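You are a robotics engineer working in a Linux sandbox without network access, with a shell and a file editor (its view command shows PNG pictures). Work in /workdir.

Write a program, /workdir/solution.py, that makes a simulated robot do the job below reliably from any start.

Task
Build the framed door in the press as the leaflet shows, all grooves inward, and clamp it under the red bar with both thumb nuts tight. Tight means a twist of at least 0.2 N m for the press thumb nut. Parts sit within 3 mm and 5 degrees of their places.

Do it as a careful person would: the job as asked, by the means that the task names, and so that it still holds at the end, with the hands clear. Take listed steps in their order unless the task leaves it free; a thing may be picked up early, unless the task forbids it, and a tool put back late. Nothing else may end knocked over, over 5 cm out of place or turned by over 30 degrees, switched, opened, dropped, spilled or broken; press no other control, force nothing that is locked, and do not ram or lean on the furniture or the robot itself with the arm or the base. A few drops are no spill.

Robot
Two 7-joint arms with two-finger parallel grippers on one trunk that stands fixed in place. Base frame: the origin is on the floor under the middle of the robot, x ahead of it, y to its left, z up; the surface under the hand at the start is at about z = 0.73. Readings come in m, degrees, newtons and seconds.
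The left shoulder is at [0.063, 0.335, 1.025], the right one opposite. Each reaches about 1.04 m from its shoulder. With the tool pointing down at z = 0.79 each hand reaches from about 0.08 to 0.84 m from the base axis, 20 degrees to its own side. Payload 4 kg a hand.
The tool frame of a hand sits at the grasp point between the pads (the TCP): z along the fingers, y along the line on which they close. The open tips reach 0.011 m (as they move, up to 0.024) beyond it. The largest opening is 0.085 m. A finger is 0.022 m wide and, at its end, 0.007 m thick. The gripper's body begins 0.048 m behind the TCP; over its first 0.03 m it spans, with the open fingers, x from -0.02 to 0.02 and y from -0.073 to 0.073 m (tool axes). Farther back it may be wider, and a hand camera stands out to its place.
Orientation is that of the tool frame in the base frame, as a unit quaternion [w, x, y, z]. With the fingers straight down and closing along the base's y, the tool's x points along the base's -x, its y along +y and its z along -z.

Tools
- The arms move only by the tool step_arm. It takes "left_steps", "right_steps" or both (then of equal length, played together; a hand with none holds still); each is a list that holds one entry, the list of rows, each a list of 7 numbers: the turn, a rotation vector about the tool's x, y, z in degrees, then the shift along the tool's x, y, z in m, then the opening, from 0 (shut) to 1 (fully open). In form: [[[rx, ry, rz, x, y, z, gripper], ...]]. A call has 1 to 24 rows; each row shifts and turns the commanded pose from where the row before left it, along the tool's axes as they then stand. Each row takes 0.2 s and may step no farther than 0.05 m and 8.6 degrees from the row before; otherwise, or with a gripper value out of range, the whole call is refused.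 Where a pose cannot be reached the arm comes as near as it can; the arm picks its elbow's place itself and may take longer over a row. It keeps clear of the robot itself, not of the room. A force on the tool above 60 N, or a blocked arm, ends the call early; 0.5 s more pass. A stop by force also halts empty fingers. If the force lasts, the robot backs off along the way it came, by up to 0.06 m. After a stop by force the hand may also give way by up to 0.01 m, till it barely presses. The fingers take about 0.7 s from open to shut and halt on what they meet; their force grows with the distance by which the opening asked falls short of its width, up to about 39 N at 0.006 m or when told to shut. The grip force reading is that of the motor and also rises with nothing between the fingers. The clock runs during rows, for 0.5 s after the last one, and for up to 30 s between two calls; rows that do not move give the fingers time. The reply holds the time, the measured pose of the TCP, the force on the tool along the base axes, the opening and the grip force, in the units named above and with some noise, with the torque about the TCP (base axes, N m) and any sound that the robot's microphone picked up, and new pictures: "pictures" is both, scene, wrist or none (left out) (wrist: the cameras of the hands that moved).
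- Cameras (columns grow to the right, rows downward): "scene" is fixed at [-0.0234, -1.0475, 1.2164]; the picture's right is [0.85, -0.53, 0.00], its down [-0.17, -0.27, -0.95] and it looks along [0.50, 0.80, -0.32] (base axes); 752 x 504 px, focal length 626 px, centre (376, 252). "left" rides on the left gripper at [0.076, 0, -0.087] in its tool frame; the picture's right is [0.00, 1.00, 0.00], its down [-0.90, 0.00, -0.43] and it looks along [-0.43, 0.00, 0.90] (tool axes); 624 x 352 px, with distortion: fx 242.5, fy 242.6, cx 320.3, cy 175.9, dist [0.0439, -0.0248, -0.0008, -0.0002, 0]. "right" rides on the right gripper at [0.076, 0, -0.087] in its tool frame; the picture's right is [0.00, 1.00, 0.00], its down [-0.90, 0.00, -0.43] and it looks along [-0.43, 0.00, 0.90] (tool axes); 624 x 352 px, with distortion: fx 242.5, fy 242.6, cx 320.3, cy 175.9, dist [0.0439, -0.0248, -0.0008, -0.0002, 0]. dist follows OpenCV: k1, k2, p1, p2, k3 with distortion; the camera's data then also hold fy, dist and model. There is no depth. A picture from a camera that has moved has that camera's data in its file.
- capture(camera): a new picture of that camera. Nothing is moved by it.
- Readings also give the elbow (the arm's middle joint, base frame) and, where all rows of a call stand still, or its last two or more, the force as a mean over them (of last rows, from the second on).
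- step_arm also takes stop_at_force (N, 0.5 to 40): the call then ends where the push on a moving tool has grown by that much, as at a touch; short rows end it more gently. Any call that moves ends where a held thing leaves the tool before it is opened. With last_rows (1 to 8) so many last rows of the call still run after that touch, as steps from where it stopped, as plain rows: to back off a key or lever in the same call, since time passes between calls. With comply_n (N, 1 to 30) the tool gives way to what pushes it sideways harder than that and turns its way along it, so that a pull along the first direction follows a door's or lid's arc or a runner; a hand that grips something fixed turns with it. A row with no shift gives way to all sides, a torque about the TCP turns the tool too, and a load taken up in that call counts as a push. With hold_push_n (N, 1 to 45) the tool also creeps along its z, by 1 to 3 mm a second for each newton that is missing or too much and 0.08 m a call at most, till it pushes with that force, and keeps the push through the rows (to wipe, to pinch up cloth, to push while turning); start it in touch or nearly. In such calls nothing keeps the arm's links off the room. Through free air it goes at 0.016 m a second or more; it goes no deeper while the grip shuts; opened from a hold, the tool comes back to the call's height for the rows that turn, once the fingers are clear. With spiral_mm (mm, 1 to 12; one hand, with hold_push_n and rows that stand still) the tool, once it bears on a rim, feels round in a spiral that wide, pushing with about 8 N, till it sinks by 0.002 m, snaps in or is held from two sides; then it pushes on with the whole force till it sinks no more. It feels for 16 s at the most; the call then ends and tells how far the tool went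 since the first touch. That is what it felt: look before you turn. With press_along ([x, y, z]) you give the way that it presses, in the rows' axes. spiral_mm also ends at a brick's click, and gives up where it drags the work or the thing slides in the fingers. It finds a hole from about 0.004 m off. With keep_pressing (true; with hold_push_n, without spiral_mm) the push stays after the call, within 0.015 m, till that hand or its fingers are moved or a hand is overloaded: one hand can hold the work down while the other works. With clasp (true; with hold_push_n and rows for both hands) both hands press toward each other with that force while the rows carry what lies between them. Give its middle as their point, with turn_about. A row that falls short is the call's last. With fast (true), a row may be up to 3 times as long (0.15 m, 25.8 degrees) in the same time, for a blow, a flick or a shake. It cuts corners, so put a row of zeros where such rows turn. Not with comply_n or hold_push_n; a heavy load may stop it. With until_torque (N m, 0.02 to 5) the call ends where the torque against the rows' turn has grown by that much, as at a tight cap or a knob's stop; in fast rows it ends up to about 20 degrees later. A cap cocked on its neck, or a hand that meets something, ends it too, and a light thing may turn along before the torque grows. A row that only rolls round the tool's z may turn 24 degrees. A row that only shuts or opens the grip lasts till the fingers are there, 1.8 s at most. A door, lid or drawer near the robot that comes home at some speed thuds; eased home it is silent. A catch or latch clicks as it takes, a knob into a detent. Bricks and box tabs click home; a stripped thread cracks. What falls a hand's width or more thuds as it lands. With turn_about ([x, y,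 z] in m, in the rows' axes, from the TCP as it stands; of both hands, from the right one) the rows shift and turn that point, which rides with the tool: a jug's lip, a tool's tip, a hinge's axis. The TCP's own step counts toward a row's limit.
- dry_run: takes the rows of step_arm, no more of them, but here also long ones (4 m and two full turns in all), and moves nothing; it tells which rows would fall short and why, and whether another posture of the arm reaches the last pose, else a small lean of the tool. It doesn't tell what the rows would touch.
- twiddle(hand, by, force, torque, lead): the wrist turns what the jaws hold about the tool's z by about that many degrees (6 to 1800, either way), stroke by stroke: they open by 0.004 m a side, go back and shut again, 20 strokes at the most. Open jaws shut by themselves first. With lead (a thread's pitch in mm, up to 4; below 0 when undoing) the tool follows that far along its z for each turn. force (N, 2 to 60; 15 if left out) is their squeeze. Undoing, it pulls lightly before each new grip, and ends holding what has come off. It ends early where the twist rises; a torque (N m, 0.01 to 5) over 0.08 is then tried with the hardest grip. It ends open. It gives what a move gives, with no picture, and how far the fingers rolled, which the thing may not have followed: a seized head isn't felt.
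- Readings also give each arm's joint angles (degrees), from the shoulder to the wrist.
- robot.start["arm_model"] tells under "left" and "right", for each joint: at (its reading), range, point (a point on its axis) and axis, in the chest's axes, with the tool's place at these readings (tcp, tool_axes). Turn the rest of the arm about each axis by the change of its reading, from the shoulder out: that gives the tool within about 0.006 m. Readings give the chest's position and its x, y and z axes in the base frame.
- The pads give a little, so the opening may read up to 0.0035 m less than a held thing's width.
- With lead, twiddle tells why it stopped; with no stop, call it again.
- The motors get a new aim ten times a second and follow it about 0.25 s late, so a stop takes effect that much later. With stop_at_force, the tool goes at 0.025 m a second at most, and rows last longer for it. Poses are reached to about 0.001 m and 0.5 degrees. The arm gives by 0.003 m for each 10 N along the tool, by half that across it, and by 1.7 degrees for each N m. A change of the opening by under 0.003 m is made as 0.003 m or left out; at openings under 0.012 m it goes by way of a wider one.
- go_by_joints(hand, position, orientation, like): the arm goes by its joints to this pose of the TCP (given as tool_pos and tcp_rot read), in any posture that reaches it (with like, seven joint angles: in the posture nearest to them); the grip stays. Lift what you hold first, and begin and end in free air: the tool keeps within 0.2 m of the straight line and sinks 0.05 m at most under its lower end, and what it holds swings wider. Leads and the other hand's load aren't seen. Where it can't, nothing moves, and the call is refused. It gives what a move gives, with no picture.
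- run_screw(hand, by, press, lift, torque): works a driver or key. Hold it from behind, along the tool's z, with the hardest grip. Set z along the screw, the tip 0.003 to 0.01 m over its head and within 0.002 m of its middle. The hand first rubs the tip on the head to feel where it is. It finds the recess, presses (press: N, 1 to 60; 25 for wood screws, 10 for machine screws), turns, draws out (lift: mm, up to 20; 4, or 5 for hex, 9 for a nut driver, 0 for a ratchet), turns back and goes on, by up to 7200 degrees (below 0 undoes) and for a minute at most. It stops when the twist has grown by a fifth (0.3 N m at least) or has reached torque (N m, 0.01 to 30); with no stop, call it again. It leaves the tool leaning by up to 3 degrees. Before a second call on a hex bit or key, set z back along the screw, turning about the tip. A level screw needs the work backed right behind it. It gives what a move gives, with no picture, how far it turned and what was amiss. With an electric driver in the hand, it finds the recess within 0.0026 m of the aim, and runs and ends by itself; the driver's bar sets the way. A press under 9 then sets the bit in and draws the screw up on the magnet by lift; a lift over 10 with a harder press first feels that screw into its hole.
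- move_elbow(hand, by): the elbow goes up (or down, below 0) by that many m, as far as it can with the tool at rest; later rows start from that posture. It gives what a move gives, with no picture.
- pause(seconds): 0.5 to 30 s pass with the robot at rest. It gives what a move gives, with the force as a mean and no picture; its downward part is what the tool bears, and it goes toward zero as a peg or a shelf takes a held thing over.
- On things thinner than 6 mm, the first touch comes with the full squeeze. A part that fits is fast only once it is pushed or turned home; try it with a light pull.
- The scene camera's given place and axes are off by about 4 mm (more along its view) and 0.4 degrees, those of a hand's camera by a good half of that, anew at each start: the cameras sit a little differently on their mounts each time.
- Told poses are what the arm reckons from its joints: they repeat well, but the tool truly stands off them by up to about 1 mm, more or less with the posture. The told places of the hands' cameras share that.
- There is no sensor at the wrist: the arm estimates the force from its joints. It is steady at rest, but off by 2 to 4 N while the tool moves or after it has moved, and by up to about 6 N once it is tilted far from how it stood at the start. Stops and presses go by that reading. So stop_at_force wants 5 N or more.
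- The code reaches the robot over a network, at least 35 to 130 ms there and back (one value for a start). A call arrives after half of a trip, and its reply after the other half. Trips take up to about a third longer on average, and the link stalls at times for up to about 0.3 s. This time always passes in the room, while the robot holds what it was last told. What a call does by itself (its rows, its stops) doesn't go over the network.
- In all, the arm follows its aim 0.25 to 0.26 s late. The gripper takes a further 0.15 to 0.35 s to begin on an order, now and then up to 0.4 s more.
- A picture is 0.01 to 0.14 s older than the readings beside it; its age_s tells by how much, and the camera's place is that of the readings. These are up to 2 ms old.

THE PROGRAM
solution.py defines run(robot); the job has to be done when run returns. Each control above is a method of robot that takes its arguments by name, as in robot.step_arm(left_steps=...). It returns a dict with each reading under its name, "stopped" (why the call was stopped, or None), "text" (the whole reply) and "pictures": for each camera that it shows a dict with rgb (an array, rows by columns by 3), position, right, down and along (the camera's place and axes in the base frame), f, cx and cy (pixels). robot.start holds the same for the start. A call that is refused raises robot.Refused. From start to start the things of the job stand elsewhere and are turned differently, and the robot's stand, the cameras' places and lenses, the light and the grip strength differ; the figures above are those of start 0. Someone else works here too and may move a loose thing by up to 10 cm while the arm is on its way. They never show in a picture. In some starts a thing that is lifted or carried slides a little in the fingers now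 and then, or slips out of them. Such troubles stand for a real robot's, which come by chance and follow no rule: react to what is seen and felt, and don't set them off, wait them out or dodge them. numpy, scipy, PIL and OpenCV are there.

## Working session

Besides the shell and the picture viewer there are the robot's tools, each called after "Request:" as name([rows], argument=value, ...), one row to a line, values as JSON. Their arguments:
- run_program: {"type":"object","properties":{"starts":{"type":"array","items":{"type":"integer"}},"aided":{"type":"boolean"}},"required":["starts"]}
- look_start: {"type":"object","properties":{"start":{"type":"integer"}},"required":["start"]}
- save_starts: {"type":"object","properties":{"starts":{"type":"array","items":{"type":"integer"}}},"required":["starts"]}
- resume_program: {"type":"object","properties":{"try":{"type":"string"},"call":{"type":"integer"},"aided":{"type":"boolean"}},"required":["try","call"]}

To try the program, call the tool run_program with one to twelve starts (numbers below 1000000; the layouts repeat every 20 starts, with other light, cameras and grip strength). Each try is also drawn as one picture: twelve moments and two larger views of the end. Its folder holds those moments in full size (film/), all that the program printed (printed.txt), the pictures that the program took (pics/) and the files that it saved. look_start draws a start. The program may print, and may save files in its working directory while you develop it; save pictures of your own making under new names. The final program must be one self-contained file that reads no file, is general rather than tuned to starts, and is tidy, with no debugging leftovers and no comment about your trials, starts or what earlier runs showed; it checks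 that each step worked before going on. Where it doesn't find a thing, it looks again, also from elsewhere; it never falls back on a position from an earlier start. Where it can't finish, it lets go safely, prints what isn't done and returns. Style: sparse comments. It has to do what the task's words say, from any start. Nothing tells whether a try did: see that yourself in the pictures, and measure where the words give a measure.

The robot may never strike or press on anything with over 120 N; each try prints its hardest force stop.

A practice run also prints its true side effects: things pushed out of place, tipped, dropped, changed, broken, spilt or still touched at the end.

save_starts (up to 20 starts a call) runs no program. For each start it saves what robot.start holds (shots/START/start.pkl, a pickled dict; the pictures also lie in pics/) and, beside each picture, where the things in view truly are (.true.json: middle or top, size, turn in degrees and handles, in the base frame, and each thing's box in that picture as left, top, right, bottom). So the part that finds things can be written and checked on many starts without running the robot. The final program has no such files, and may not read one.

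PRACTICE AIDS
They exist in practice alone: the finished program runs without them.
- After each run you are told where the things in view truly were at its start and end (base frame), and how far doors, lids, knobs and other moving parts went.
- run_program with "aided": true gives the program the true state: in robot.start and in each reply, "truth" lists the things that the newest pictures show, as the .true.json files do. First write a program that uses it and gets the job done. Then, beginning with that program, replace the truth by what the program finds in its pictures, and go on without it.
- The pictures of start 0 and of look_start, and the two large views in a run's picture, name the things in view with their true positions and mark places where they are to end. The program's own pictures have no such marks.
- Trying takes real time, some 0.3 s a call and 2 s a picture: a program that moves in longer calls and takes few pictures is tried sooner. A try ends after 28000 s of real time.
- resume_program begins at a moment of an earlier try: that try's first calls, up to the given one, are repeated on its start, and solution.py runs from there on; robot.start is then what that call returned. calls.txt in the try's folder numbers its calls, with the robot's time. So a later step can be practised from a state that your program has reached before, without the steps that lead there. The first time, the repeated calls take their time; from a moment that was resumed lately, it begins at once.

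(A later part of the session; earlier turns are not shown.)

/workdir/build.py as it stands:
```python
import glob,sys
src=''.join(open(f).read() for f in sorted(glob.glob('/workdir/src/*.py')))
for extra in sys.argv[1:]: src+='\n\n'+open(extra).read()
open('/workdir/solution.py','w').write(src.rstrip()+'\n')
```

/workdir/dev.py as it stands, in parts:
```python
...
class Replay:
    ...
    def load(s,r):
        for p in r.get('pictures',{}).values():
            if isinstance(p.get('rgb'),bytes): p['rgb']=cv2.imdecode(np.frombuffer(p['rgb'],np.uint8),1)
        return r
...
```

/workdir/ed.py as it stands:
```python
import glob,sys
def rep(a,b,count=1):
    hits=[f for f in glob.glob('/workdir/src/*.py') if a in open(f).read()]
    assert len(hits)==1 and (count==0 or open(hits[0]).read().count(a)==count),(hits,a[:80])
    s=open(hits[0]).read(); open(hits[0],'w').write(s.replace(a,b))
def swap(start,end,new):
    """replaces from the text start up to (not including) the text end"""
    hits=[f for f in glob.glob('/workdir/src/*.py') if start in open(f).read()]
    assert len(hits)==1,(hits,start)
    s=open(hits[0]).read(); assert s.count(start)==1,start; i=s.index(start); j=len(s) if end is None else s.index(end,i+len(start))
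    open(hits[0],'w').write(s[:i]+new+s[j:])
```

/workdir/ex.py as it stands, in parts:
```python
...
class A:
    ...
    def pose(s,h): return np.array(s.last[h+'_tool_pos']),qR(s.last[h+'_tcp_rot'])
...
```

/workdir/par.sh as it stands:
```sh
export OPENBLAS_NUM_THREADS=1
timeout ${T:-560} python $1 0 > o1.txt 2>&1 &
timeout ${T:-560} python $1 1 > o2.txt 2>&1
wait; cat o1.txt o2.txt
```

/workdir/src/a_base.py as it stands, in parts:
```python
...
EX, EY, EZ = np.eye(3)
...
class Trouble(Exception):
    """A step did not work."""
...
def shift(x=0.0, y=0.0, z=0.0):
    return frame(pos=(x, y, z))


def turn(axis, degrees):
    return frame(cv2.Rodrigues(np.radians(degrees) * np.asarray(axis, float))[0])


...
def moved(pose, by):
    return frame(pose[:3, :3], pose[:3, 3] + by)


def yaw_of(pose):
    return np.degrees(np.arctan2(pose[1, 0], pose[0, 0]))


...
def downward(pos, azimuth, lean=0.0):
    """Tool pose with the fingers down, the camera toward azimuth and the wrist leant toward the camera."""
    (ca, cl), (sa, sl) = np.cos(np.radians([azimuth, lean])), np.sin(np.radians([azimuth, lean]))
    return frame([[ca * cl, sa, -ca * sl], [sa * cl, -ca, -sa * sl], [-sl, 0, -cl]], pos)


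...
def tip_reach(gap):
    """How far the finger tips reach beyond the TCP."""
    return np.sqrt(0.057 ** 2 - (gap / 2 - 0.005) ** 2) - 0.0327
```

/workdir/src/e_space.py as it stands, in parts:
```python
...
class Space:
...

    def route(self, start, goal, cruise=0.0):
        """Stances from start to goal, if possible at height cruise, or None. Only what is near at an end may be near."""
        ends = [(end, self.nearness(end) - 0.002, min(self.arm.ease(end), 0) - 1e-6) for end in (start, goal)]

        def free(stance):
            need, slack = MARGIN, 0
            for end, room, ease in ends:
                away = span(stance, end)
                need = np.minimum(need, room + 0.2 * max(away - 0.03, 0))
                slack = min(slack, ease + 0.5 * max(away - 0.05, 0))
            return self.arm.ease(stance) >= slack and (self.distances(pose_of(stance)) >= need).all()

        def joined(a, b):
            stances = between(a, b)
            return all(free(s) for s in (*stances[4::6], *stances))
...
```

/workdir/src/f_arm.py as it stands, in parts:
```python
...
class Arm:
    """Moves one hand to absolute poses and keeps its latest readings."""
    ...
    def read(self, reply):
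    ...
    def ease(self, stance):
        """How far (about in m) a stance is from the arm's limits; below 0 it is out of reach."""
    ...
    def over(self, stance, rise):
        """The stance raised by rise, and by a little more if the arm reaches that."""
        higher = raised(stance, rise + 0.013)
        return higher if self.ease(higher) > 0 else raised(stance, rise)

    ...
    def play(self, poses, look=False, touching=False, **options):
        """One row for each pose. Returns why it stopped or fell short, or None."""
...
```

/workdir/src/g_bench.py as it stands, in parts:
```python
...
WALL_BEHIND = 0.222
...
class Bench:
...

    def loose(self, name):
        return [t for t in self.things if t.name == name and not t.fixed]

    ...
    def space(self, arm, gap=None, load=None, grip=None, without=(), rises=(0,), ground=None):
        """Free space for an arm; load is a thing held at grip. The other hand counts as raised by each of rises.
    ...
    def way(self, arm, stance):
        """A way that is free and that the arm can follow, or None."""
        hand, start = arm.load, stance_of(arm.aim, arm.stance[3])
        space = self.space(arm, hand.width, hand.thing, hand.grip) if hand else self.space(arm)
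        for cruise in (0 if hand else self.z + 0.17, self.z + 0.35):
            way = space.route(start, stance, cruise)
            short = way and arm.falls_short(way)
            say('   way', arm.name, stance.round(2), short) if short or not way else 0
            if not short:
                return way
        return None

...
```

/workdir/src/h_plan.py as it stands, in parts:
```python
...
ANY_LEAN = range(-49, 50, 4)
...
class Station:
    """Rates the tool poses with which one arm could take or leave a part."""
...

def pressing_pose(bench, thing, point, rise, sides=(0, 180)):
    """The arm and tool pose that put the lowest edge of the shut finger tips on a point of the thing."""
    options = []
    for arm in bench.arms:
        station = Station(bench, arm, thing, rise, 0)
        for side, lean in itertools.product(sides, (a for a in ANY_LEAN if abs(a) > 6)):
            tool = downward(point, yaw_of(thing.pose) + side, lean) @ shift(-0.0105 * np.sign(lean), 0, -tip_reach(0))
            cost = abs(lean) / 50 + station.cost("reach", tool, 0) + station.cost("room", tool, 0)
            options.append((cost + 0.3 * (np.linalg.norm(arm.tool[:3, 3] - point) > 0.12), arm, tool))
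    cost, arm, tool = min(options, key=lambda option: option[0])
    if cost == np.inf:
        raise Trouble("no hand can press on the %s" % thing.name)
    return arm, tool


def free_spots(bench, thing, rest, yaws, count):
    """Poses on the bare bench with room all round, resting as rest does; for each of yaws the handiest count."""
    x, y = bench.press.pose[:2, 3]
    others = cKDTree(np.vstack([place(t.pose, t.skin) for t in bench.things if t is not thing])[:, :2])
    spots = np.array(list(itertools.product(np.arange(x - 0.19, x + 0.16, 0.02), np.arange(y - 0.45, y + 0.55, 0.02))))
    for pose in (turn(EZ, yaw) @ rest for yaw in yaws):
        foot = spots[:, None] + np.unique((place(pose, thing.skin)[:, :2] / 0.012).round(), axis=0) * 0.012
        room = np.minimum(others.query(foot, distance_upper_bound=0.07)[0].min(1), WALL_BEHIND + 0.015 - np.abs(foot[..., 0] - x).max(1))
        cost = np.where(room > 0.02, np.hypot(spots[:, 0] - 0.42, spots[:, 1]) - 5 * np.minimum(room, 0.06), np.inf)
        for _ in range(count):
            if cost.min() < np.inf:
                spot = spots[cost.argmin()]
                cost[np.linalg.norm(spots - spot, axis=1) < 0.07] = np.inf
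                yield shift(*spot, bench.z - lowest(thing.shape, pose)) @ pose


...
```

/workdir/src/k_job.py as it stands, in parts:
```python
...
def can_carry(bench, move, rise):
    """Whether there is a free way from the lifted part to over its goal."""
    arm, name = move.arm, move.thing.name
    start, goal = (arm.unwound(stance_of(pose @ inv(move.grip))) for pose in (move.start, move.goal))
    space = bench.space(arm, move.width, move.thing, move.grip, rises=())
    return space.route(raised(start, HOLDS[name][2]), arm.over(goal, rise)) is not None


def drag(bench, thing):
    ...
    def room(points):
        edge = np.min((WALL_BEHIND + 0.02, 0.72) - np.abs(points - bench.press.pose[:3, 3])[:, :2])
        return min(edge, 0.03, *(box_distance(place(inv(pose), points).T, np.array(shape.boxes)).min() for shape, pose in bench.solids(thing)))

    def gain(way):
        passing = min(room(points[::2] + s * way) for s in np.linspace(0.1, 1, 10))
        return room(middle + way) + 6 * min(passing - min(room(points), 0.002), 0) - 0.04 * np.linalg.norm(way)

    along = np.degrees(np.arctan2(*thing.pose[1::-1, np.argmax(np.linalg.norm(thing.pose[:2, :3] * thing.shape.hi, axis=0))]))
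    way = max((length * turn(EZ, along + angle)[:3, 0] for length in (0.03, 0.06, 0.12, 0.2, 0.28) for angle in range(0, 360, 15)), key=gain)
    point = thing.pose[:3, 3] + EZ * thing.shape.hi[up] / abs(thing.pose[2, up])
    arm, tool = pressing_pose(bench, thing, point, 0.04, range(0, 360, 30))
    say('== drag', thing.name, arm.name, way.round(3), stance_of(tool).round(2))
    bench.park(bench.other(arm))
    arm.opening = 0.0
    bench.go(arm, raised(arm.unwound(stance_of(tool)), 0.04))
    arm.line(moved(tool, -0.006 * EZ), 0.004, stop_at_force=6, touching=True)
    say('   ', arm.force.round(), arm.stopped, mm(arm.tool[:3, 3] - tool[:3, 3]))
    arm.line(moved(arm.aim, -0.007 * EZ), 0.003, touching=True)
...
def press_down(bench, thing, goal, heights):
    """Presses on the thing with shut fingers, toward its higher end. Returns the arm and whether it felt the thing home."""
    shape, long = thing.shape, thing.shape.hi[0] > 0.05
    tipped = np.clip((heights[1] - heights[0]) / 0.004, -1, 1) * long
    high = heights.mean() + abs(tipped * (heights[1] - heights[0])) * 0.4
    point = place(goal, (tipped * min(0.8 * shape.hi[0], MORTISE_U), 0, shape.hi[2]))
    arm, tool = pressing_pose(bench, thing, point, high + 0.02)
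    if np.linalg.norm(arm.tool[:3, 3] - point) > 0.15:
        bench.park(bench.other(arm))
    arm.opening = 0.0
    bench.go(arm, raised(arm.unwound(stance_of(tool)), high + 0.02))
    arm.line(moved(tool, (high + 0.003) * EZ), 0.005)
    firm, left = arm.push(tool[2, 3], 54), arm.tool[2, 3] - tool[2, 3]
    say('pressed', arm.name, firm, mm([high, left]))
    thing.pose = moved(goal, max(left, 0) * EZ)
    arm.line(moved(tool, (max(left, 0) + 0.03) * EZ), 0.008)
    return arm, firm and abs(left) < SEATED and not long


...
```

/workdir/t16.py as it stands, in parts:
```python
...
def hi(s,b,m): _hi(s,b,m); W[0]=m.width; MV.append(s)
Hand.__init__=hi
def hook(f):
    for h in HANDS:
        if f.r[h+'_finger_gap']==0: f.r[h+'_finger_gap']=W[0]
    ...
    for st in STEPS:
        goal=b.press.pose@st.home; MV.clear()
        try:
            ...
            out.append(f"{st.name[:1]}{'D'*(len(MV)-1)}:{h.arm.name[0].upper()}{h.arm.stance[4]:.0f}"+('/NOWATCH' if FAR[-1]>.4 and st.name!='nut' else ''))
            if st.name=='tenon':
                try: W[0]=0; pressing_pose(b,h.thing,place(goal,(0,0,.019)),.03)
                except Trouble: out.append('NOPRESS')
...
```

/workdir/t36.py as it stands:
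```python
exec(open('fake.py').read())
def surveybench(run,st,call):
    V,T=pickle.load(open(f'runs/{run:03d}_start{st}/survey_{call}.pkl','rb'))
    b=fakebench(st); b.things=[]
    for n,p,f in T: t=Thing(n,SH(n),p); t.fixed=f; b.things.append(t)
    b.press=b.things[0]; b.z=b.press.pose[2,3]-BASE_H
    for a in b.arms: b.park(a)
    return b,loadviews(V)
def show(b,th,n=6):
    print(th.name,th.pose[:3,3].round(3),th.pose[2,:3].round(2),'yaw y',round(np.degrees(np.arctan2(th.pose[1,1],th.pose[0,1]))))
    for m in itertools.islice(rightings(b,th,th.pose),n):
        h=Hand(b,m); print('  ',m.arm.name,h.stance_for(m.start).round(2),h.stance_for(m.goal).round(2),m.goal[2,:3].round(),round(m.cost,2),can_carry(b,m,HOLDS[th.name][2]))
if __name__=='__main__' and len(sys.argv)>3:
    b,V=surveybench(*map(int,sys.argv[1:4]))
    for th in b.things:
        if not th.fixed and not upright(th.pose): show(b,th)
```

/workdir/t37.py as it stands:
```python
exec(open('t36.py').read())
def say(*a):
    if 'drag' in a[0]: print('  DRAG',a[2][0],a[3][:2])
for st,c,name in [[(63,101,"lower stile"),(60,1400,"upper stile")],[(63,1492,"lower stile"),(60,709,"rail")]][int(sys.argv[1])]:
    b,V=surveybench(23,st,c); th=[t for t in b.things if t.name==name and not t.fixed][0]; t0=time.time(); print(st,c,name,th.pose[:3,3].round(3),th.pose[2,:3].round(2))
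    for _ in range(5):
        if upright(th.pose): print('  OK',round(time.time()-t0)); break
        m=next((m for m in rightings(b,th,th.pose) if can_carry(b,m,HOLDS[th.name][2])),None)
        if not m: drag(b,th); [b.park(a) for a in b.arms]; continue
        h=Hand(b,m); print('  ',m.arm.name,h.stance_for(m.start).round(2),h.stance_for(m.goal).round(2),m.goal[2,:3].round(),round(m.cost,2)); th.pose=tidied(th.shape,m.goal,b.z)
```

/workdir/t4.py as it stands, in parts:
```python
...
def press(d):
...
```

```bash
cd /workdir && cat > e2.py <<'E'
from ed import *
rep('''        return room(middle + way) + 6 * min(passing - min(room(points), 0.002), 0) - 0.04 * np.linalg.norm(way)''',
'''        return (max(room(middle + way), 0) / 0.03) ** 3 + 200 * min(passing - min(room(points), 0.002), 0) - 0.4 * np.linalg.norm(way)''')
E
python e2.py; bash par.sh t37.py; S='46/0 46/6 49/0 49/3 43/8 40/0' bash par.sh t34.py | cut -c1-170
```

```text
63 101 lower stile [ 0.418 -0.022  0.749] [0.   0.87 0.49]
  DRAG l [ 0.001 -0.28 ]
   right [  0.41  -0.33   0.77 -89.88  46.96] [  0.62  -0.1    0.91  45.   -47.  ] [-1.  0.  0.] 5.26
   right [  0.62  -0.07   0.88 135.    45.  ] [  0.42  -0.4    0.77 135.   -45.  ] [0. 0. 1.] 0.96
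  OK 11
60 1400 upper stile [ 0.407 -0.262  0.738] [ 0. -1. -0.]
  DRAG l [ 0.001 -0.03 ]
  DRAG l [ 0.001 -0.03 ]
  DRAG l [-0.001  0.03 ]
  DRAG l [ 0.001 -0.03 ]
  DRAG l [-0.001  0.03 ]
63 1492 lower stile [ 0.389 -0.022  0.74 ] [ 0.    0.99 -0.14]
  DRAG l [0.006 0.029]
  DRAG l [-0.001  0.03 ]
  DRAG l [ 0.001 -0.03 ]
  DRAG l [-0.001  0.03 ]
  DRAG l [ 0.001 -0.03 ]
60 709 rail [0.391 0.045 0.748] [-0.45  0.89  0.  ]
  DRAG l [-0.06   0.001]
   left [  0.33   0.04   0.77 179.22   3.2 ] [  0.31   0.09   0.76 450.     3.  ] [0. 1. 0.] 4.5
   right [  0.31   0.08   0.75 -90.    43.  ] [  0.61  -0.09   0.79  90.   -47.  ] [ 0.  0. -1.] 1.7
  OK 40
46/0 tenon [-0.07  0.12] [-0.  1.  0.] DRAG l [-0.059  0.191] | l w38 15>15 r-0 c3.5 y | r w22 43>-47 r0 c1.7 z OK 41
46/6 rail [-0.13  0.24] [1. 0. 0.] DRAG l [ 0.002 -0.03 ] | l w18 43>-47 r-0 c2.1 z OK 11
49/0 tenon [-0.08 -0.17] [-0. -1.  0.] DRAG r [ 0.017 -0.058] DRAG r [-0.058 -0.105] | r w22 3>3 r0 c3.2 y | l w22 43>-47 r-0 c1.9 z OK 34
49/3 lower stile [-0.08  0.06] [ 0.2 -1.   0. ] DRAG l [-0.009  0.029] | r w45 23>-55 r-1 c2.6 x | l w18 45>-45 r0 c1.0 z OK 12
43/8 tenon [-0.01  0.26] [-0.   0.9  0.4] DRAG l [0.173 0.1  ] no hand can press on the tenon 9
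40/0 tenon [-0.08  0.2 ] [0. 1. 0.] DRAG l [-0.057  0.017] | r w22 3>3 r0 c3.0 y | r w22 43>-47 r0 c1.7 z OK 44
```

```bash
cd /workdir && cat > e2.py <<'E'
from ed import *
swap('''    def gain(way):
''','''    point = thing.pose[:3, 3] + EZ''','''    def gain(way):
        passing = min(room(points[::2] + s * way) for s in np.linspace(0.1, 1, 10)) - min(room(points), 0)
        remote = max(thing.pose[0, 3] + way[0] - bench.press.pose[0, 3], 0)
        return (max(room(middle + way), 0) / 0.03) ** 3 + 200 * min(passing, 0) - 0.4 * np.linalg.norm(way) - 3 * remote

    way = max((length * turn(EZ, angle)[:3, 0] for length in (0.03, 0.06, 0.12, 0.2, 0.28) for angle in range(0, 360, 5)), key=gain)
''')
E
python e2.py; bash par.sh t37.py; S='46/0 46/6 49/0 49/3 43/8 40/0' bash par.sh t34.py | cut -c1-170
```

```text
63 101 lower stile [ 0.418 -0.022  0.749] [0.   0.87 0.49]
  DRAG l [-0.   -0.28]
   right [  0.41  -0.33   0.77 -89.88  46.96] [  0.62  -0.1    0.91  45.   -47.  ] [-1.  0.  0.] 5.26
   right [  0.62  -0.07   0.88 135.    45.  ] [  0.42  -0.4    0.77 135.   -45.  ] [0. 0. 1.] 0.96
  OK 14
60 1400 upper stile [ 0.407 -0.262  0.738] [ 0. -1. -0.]
  DRAG l [-0.  -0.2]
   right [  0.41  -0.47   0.75  91.11 -45.  ] [  0.31   0.13   0.89 -90.    45.  ] [-1.  0.  0.] 2.72
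   left [  0.33   0.15   0.88 360.    45.  ] [  0.31   0.2    0.77 450.   -45.  ] [0. 0. 1.] 0.96
  OK 14
63 1492 lower stile [ 0.389 -0.022  0.74 ] [ 0.    0.99 -0.14]
  DRAG l [ 0.024 -0.279]
   right [  0.42  -0.31   0.76 -87.36  39.31] [  0.37  -0.32   0.89 -90.   -51.  ] [-1.  0.  0.] 3.56
   right [ 0.39 -0.34  0.88  0.   45.  ] [  0.46  -0.46   0.77 135.   -45.  ] [0. 0. 1.] 1.22
  OK 13
60 709 rail [0.391 0.045 0.748] [-0.45  0.89  0.  ]
  DRAG l [-0.06  0.  ]
   left [  0.33   0.04   0.77 179.22   3.2 ] [  0.31   0.09   0.76 450.     3.  ] [0. 1. 0.] 4.5
   right [  0.31   0.08   0.75 -90.    43.  ] [  0.61  -0.09   0.79  90.   -47.  ] [ 0.  0. -1.] 1.7
  OK 42
46/0 tenon [-0.07  0.12] [-0.  1.  0.] DRAG l [-0.072  0.27 ] | r w38 15>15 r0 c3.2 y | r w22 43>-47 r0 c1.7 z OK 44
46/6 rail [-0.13  0.24] [1. 0. 0.] DRAG l [-0.052 -0.193] | l w18 43>-47 r-0 c0.9 z OK 12
49/0 tenon [-0.08 -0.17] [-0. -1.  0.] DRAG r [-0.   -0.28] | r w38 47>-43 r-0 c4.1 x | l w8 39>-51 r0 c1.8 z OK 18
49/3 lower stile [-0.08  0.06] [ 0.2 -1.   0. ] DRAG l [-0.01   0.028] | r w45 23>-55 r-1 c2.6 x | l w18 45>-45 r0 c1.0 z OK 13
43/8 tenon [-0.01  0.26] [-0.   0.9  0.4] DRAG l [0.024 0.279] | l w22 -29>35 r-1 c1.0 z OK 8
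40/0 tenon [-0.08  0.2 ] [0. 1. 0.] DRAG l [-0.054  0.025] | r w22 3>3 r0 c3.0 y | r w22 43>-47 r0 c1.7 z OK 47
```

```bash
cd /workdir && cat > e2.py <<'E'
from ed import *
swap('def pressing_pose(','def free_spots(','''def pressing_pose(bench, thing, point, rise, sides=(0, 180), way=0 * EZ):
    """The arm and tool pose that put the lowest edge of the shut finger tips on a point of the thing and are free along way."""
    options = []
    for arm in bench.arms:
        station = Station(bench, arm, thing, rise, 0)
        for side, lean in itertools.product(sides, (a for a in ANY_LEAN if abs(a) > 6)):
            tool = downward(point, yaw_of(thing.pose) + side, lean) @ shift(-0.0105 * np.sign(lean), 0, -tip_reach(0))
            cost = abs(lean) / 50 + 0.3 * (np.linalg.norm(arm.tool[:3, 3] - point) > 0.12)
            for rating, s in itertools.product(("reach", "room"), np.linspace(0, 1, int(np.linalg.norm(way) / 0.025) + 1)):
                cost += cost < np.inf and station.cost(rating, moved(tool, s * way), 0)
            options.append((cost, arm, tool))
    cost, arm, tool = min(options, key=lambda option: option[0])
    return (arm, tool) if cost < np.inf else (None, None)


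''')
rep('''    arm, tool = pressing_pose(bench, thing, point, high + 0.02)
''','''    arm, tool = pressing_pose(bench, thing, point, high + 0.02)
    if arm is None:
        raise Trouble("no hand can press on the %s" % thing.name)
''')
swap('''    way = max((length * turn(EZ, angle)''','''    say('== drag\'''','''    point = thing.pose[:3, 3] + EZ * thing.shape.hi[up] / abs(thing.pose[2, up])
    ways = [max((length * turn(EZ, angle)[:3, 0] for angle in range(0, 360, 5)), key=gain) for length in (0.03, 0.06, 0.12, 0.2, 0.28)]
    for way in sorted(ways, key=gain, reverse=True):
        arm, tool = pressing_pose(bench, thing, point, 0.04, range(0, 360, 30), way)
        if arm:
            break
    else:
        raise Trouble("no hand gets at the %s" % thing.name)
''')
E
python e2.py; bash par.sh t37.py | grep -v '^   [lr]'; S='46/0 46/6 49/0 49/3 43/8 40/0' bash par.sh t34.py | cut -c1-170; sed -i 's/try: W\[0\]=0; pressing_pose(b,h.thing,place(goal,(0,0,.019)),.03)/try: W[0]=0; pressing_pose(b,h.thing,place(goal,(0,0,.019)),.03)[0] or out.append("NOPRESS")/' t16.py
```

```text
63 101 lower stile [ 0.418 -0.022  0.749] [0.   0.87 0.49]
  DRAG r [-0.   -0.28]
  OK 16
60 1400 upper stile [ 0.407 -0.262  0.738] [ 0. -1. -0.]
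  DRAG l [-0.  -0.2]
  OK 13
63 1492 lower stile [ 0.389 -0.022  0.74 ] [ 0.    0.99 -0.14]
  DRAG l [ 0.024 -0.279]
  OK 15
60 709 rail [0.391 0.045 0.748] [-0.45  0.89  0.  ]
  DRAG l [-0.06  0.  ]
  OK 42
46/0 tenon [-0.07  0.12] [-0.  1.  0.] DRAG l [-0.041  0.113] | r w38 3>3 r-0 c3.0 y | r w22 43>-47 r0 c1.7 z OK 48
46/6 rail [-0.13  0.24] [1. 0. 0.] DRAG l [-0.052 -0.193] | l w18 43>-47 r-0 c0.9 z OK 16
49/0 tenon [-0.08 -0.17] [-0. -1.  0.] DRAG r [ 0.016 -0.058] DRAG r [-0.034 -0.049] | r w38 35>-55 r-0 c4.6 x | l w8 -45>45 r0 c1.6 z OK 20
49/3 lower stile [-0.08  0.06] [ 0.2 -1.   0. ] DRAG l [-0.01   0.028] | r w45 23>-55 r-1 c2.6 x | l w18 45>-45 r0 c1.0 z OK 14
43/8 tenon [-0.01  0.26] [-0.   0.9  0.4] DRAG l [0.024 0.279] | l w22 -29>35 r-1 c1.0 z OK 8
40/0 tenon [-0.08  0.2 ] [0. 1. 0.] DRAG r [-0.054  0.025] | r w22 3>3 r0 c3.0 y | r w22 43>-47 r0 c1.7 z OK 49
```

```bash
cd /workdir
python - <<'E'
import re
s=open('/workdir/t16.py').read()
if 'MINX' not in s:
    s=s.replace("def hook(f):","MINX=[9]\n_play=Arm.play\ndef play(a,poses,*x,**k):\n    if a.load: MINX[0]=min(MINX[0],*[(p@a.load.grip)[0,3]-min(a.load.origin[0,3],b.press.pose[0,3]-.17) for p in poses])\n    return _play(a,poses,*x,**k)\nArm.play=play\ndef hook(f):")
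    s=s.replace("goal=b.press.pose@st.home; MV.clear()","goal=b.press.pose@st.home; MV.clear(); MINX[0]=9")
    s=s.replace("            if st.name=='tenon':","            if MINX[0]<-.015: out.append('OUT%.0f'%(MINX[0]*1e3))\n            if st.name=='tenon':")
    open('/workdir/t16.py','w').write(s)
E
T=570 bash par.sh t16.py
```

```text
0 [ 0.48 -0.18] 21 1914 l:R3 t:R11 t:L11 r:R15 rD:R15 p:R3 t:R3 t:L3 u:L19 b:R3 n:R0 n:L0
2 [ 0.48 -0.03] 15 1936 l:L3 t:L11 t:R11 r:L15 r:L11 p:R3 t:L3 t:L3 u:L3 b:R3 n:R0 nD:L-0
4 [ 0.63 -0.08] 18 1857 l:R3 t:R11 t:L11 r:L35 r:L7 p:R3 t:R19 t:L3 u:R3 b:R3 OUT-70 n:R-0 nD:L0
6 [ 0.58 -0.08] 17 1782 l:R3 t:R11 t:L11 r:L23 r:L11 p:R3 t:R19 t:L3 u:R3 b:R3 OUT-80 n:R-0 nD:L-0
8 [ 0.53 -0.13] 12 1685 l:R3 t:R11 t:L11 r:R11 r:R-1 p:R3 t:R3 t:R3 u:R3 b:R3 n:R0 n:L-0
10 [ 0.63 -0.08] 19 1914 l:R3 t:L31 t:L11 r:L35 r:L7 p:R7 t:L39 t:L3 u:R3 b:R3 n:R-0 nD:L-0 OUT-18
12 [ 0.48 -0.18] 10 1723 l:L3 t:R11 t:L11 r:R11 r:L15 p:R3 t:R3 t:R3 u:R19 b:R3 n:R-0 n:R0
14 [ 0.48 -0.13] 13 1862 l:R3 t:R11 t:L11 r:L15 r:L-1 p:R3 t:R3 t:L3 u:L-1 b:R3 n:R-0 n:R-0
16 [ 0.48 -0.03] 11 1894 l:R3 t:R11 t:L11 r:L15 r:L11 p:R3 t:L3 t:L3 u:L3 b:L3 n:R-0 n:L-0
18 [ 0.63 -0.13] 25 2071 l:R3 t:R11 t:L11 r:L43 OUT-95 r:L-1 p:R3 t:R-5 t:L3 u:R3 b:R3 nD:R-0 nD:L-0
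1 [ 0.53 -0.18] 12 1705 l:R3 t:R11 t:L19 r:R11 r:L11 p:R3 t:R3 t:L3 u:R3 b:R7 n:R0 n:R0
3 [ 0.48 -0.03] 12 1766 l:R-5 OUT-16 t:L11 t:L11 r:L11 r:R15 p:R3 t:L3 t:L3 u:L3 b:L3 n:R-0 n:R0
5 [ 0.48 -0.18] 12 1819 l:L19 t:R11 t:L11 r:R11 r:L-25 p:R3 t:R3 t:L3 u:L-5 b:R3 n:R0 n:R0
7 [ 0.58 -0.13] 13 1754 l:R3 t:R11 t:L11 r:L31 r:L11 p:R3 t:R3 t:L3 u:R3 b:R3 n:R-0 n:R-0
9 [ 0.64 -0.13] 33 2173 l:R3 t:R11 t:R11 rD:R15 OUT-20 rD:R11 OUT-20 p:R3 t:R7 t:L7 u:R3 b:R3 n:R-0 nD:L-0
11 [ 0.63 -0.18] 13 1809 l:R3 t:R11 t:R23 r:R43 OUT-68 r:L7 p:R3 t:R3 t:L15 u:R3 b:R3 n:R-0 n:R-0
13 [ 0.59 -0.08] 18 1894 l:R3 t:R11 t:L11 r:R11 r:L11 p:R3 t:R15 t:L3 u:R3 b:R3 n:R-0 nD:L-0
15 [ 0.48 -0.08] 10 1796 l:L11 t:L15 t:R23 r:R15 r:L15 p:R3 t:R3 t:L3 u:L3 b:R3 n:R-0 n:L-0
17 [ 0.48 -0.03] 11 1866 l:R3 t:L11 t:L11 r:L15 r:L15 p:R3 t:L3 t:L3 u:L3 b:R3 n:R-0 n:R-0
19 [ 0.58 -0.13] 11 1642 l:R3 t:R11 t:L11 r:R15 r:R-1 p:R3 t:R3 t:L3 u:R3 b:R3 n:R0 n:R-0
```

```bash
cd /workdir && cat > e2.py <<'E'
from ed import *
rep('''        """Stances from start to goal, if possible at height cruise, or None. Only what is near at an end may be near."""
''','''        """Stances from start to goal, if possible at height cruise, or None.

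        Only what is near at an end may be near, and the tool stays beyond x = front.
        """
        front = min(front, start[0], goal[0]) - 0.005
''')
rep('def route(self, start, goal, cruise=0.0):','def route(self, start, goal, cruise=0.0, front=0.0):')
rep('''            return self.arm.ease(stance) >= slack and (self''','''            return stance[0] > front and self.arm.ease(stance) >= slack and (self''')
rep('''        """A way that is free and that the arm can follow, or None."""''','''        """A way that is free and that the arm can follow, or None. A load is kept low and over the bench if it can be."""''')
rep('''        for cruise in (0 if hand else self.z + 0.17, self.z + 0.35):
            way = space.route(start, stance, cruise)
''','''        for cruise, front in ((0, self.front()) if hand else (self.z + 0.17, 0), (self.z + 0.35, 0)):
            way = space.route(start, stance, cruise, front)
''')
rep('''    def loose(self, name):''','''    def front(self):
        return self.press.pose[0, 3] - WALL_BEHIND + 0.05

    def loose(self, name):''')
rep('''arm.over(goal, rise)) is not None''','''arm.over(goal, rise), 0, bench.front()) is not None''')
E
python e2.py; T=570 bash par.sh t16.py | grep -E '^(4|6|9|10|11|18|3) |\[.*:|OUT'
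```

```text
0 [ 0.48 -0.18] 18 1908 l:R3 t:R11 t:L11 r:R15 rD:R15 p:R3 t:R3 t:L3 u:L19 b:R3 n:R0 n:L0
2 [ 0.48 -0.03] 13 1935 l:L3 t:L11 t:R11 r:L15 r:L11 p:R3 t:L3 t:L3 u:L3 b:R3 n:R0 nD:L0
4 [ 0.63 -0.08] 17 1850 l:R3 t:R11 t:L11 r:L35 r:L7 p:R3 t:R19 t:L3 u:R3 b:R3 n:R-0 nD:L0
6 [ 0.58 -0.08] 16 1790 l:R3 t:R11 t:L11 r:L23 r:L11 p:R3 t:R19 t:L3 u:R3 b:R3 n:R-0 nD:L-0
8 [ 0.53 -0.13] 10 1681 l:R3 t:R11 t:L11 r:R11 r:R-1 p:R3 t:R3 t:R3 u:R3 b:R3 n:R0 n:L-0
10 [ 0.63 -0.08] 17 1919 l:R3 t:L31 t:L11 r:L35 r:L7 p:R7 t:L39 t:L3 u:R3 b:R3 n:R0 nD:L-0
12 [ 0.48 -0.18] 9 1716 l:L3 t:R11 t:L11 r:R11 r:L15 p:R3 t:R3 t:R3 u:R19 b:R3 n:R-0 n:R0
14 [ 0.48 -0.13] 12 1874 l:R3 t:R11 t:L11 r:L15 r:L-1 p:R3 t:R3 t:L3 u:L-1 b:R3 n:R-0 n:R-0
16 [ 0.48 -0.03] 11 1895 l:R3 t:R11 t:L11 r:L15 r:L11 p:R3 t:L3 t:L3 u:L3 b:L3 n:R-0 n:L-0
18 [ 0.63 -0.13] 23 2081 l:R3 t:R11 t:L11 r:L43 r:L-1 p:R3 t:R-5 t:L3 u:R3 b:R3 nD:R-0 nD:L-0
1 [ 0.53 -0.18] 10 1701 l:R3 t:R11 t:L19 r:R11 r:L11 p:R3 t:R3 t:L3 u:R3 b:R7 n:R-0 n:R0
3 [ 0.48 -0.03] 10 1773 l:R-5 t:L11 t:L11 r:L11 r:R15 p:R3 t:L3 t:L3 u:L3 b:L3 n:R0 n:R0
5 [ 0.48 -0.18] 10 1819 l:L19 t:R11 t:L11 r:R11 r:L-25 p:R3 t:R3 t:L3 u:L-5 b:R3 n:R0 n:R-0
7 [ 0.58 -0.13] 12 1755 l:R3 t:R11 t:L11 r:L31 r:L11 p:R3 t:R3 t:L3 u:R3 b:R3 n:R-0 n:R0
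9 [ 0.64 -0.13] 31 2169 l:R3 t:R11 t:R11 rD:R15 OUT-20 rD:R11 OUT-20 p:R3 t:R7 t:L7 u:R3 b:R3 n:R-0 nD:L0
11 [ 0.63 -0.18] 12 1811 l:R3 t:R11 t:R23 r:R43 r:L7 p:R3 t:R3 t:L15 u:R3 b:R3 n:R0 n:R-0
13 [ 0.59 -0.08] 16 1887 l:R3 t:R11 t:L11 r:R11 r:L11 p:R3 t:R15 t:L3 u:R3 b:R3 n:R-0 nD:L0
15 [ 0.48 -0.08] 9 1801 l:L11 t:L15 t:R23 r:R15 r:L15 p:R3 t:R3 t:L3 u:L3 b:R3 n:R-0 n:L0
17 [ 0.48 -0.03] 11 1883 l:R3 t:L11 t:L11 r:L15 r:L15 p:R3 t:L3 t:L3 u:L3 b:R3 n:R0 n:R0
19 [ 0.58 -0.13] 10 1647 l:R3 t:R11 t:L11 r:R15 r:R-1 p:R3 t:R3 t:L3 u:R3 b:R3 n:R0 n:R-0
```

```bash
cd /workdir
python build.py xlog.py && python -c "import ast;ast.parse(open('solution.py').read())"
```

```text
(no output)
```

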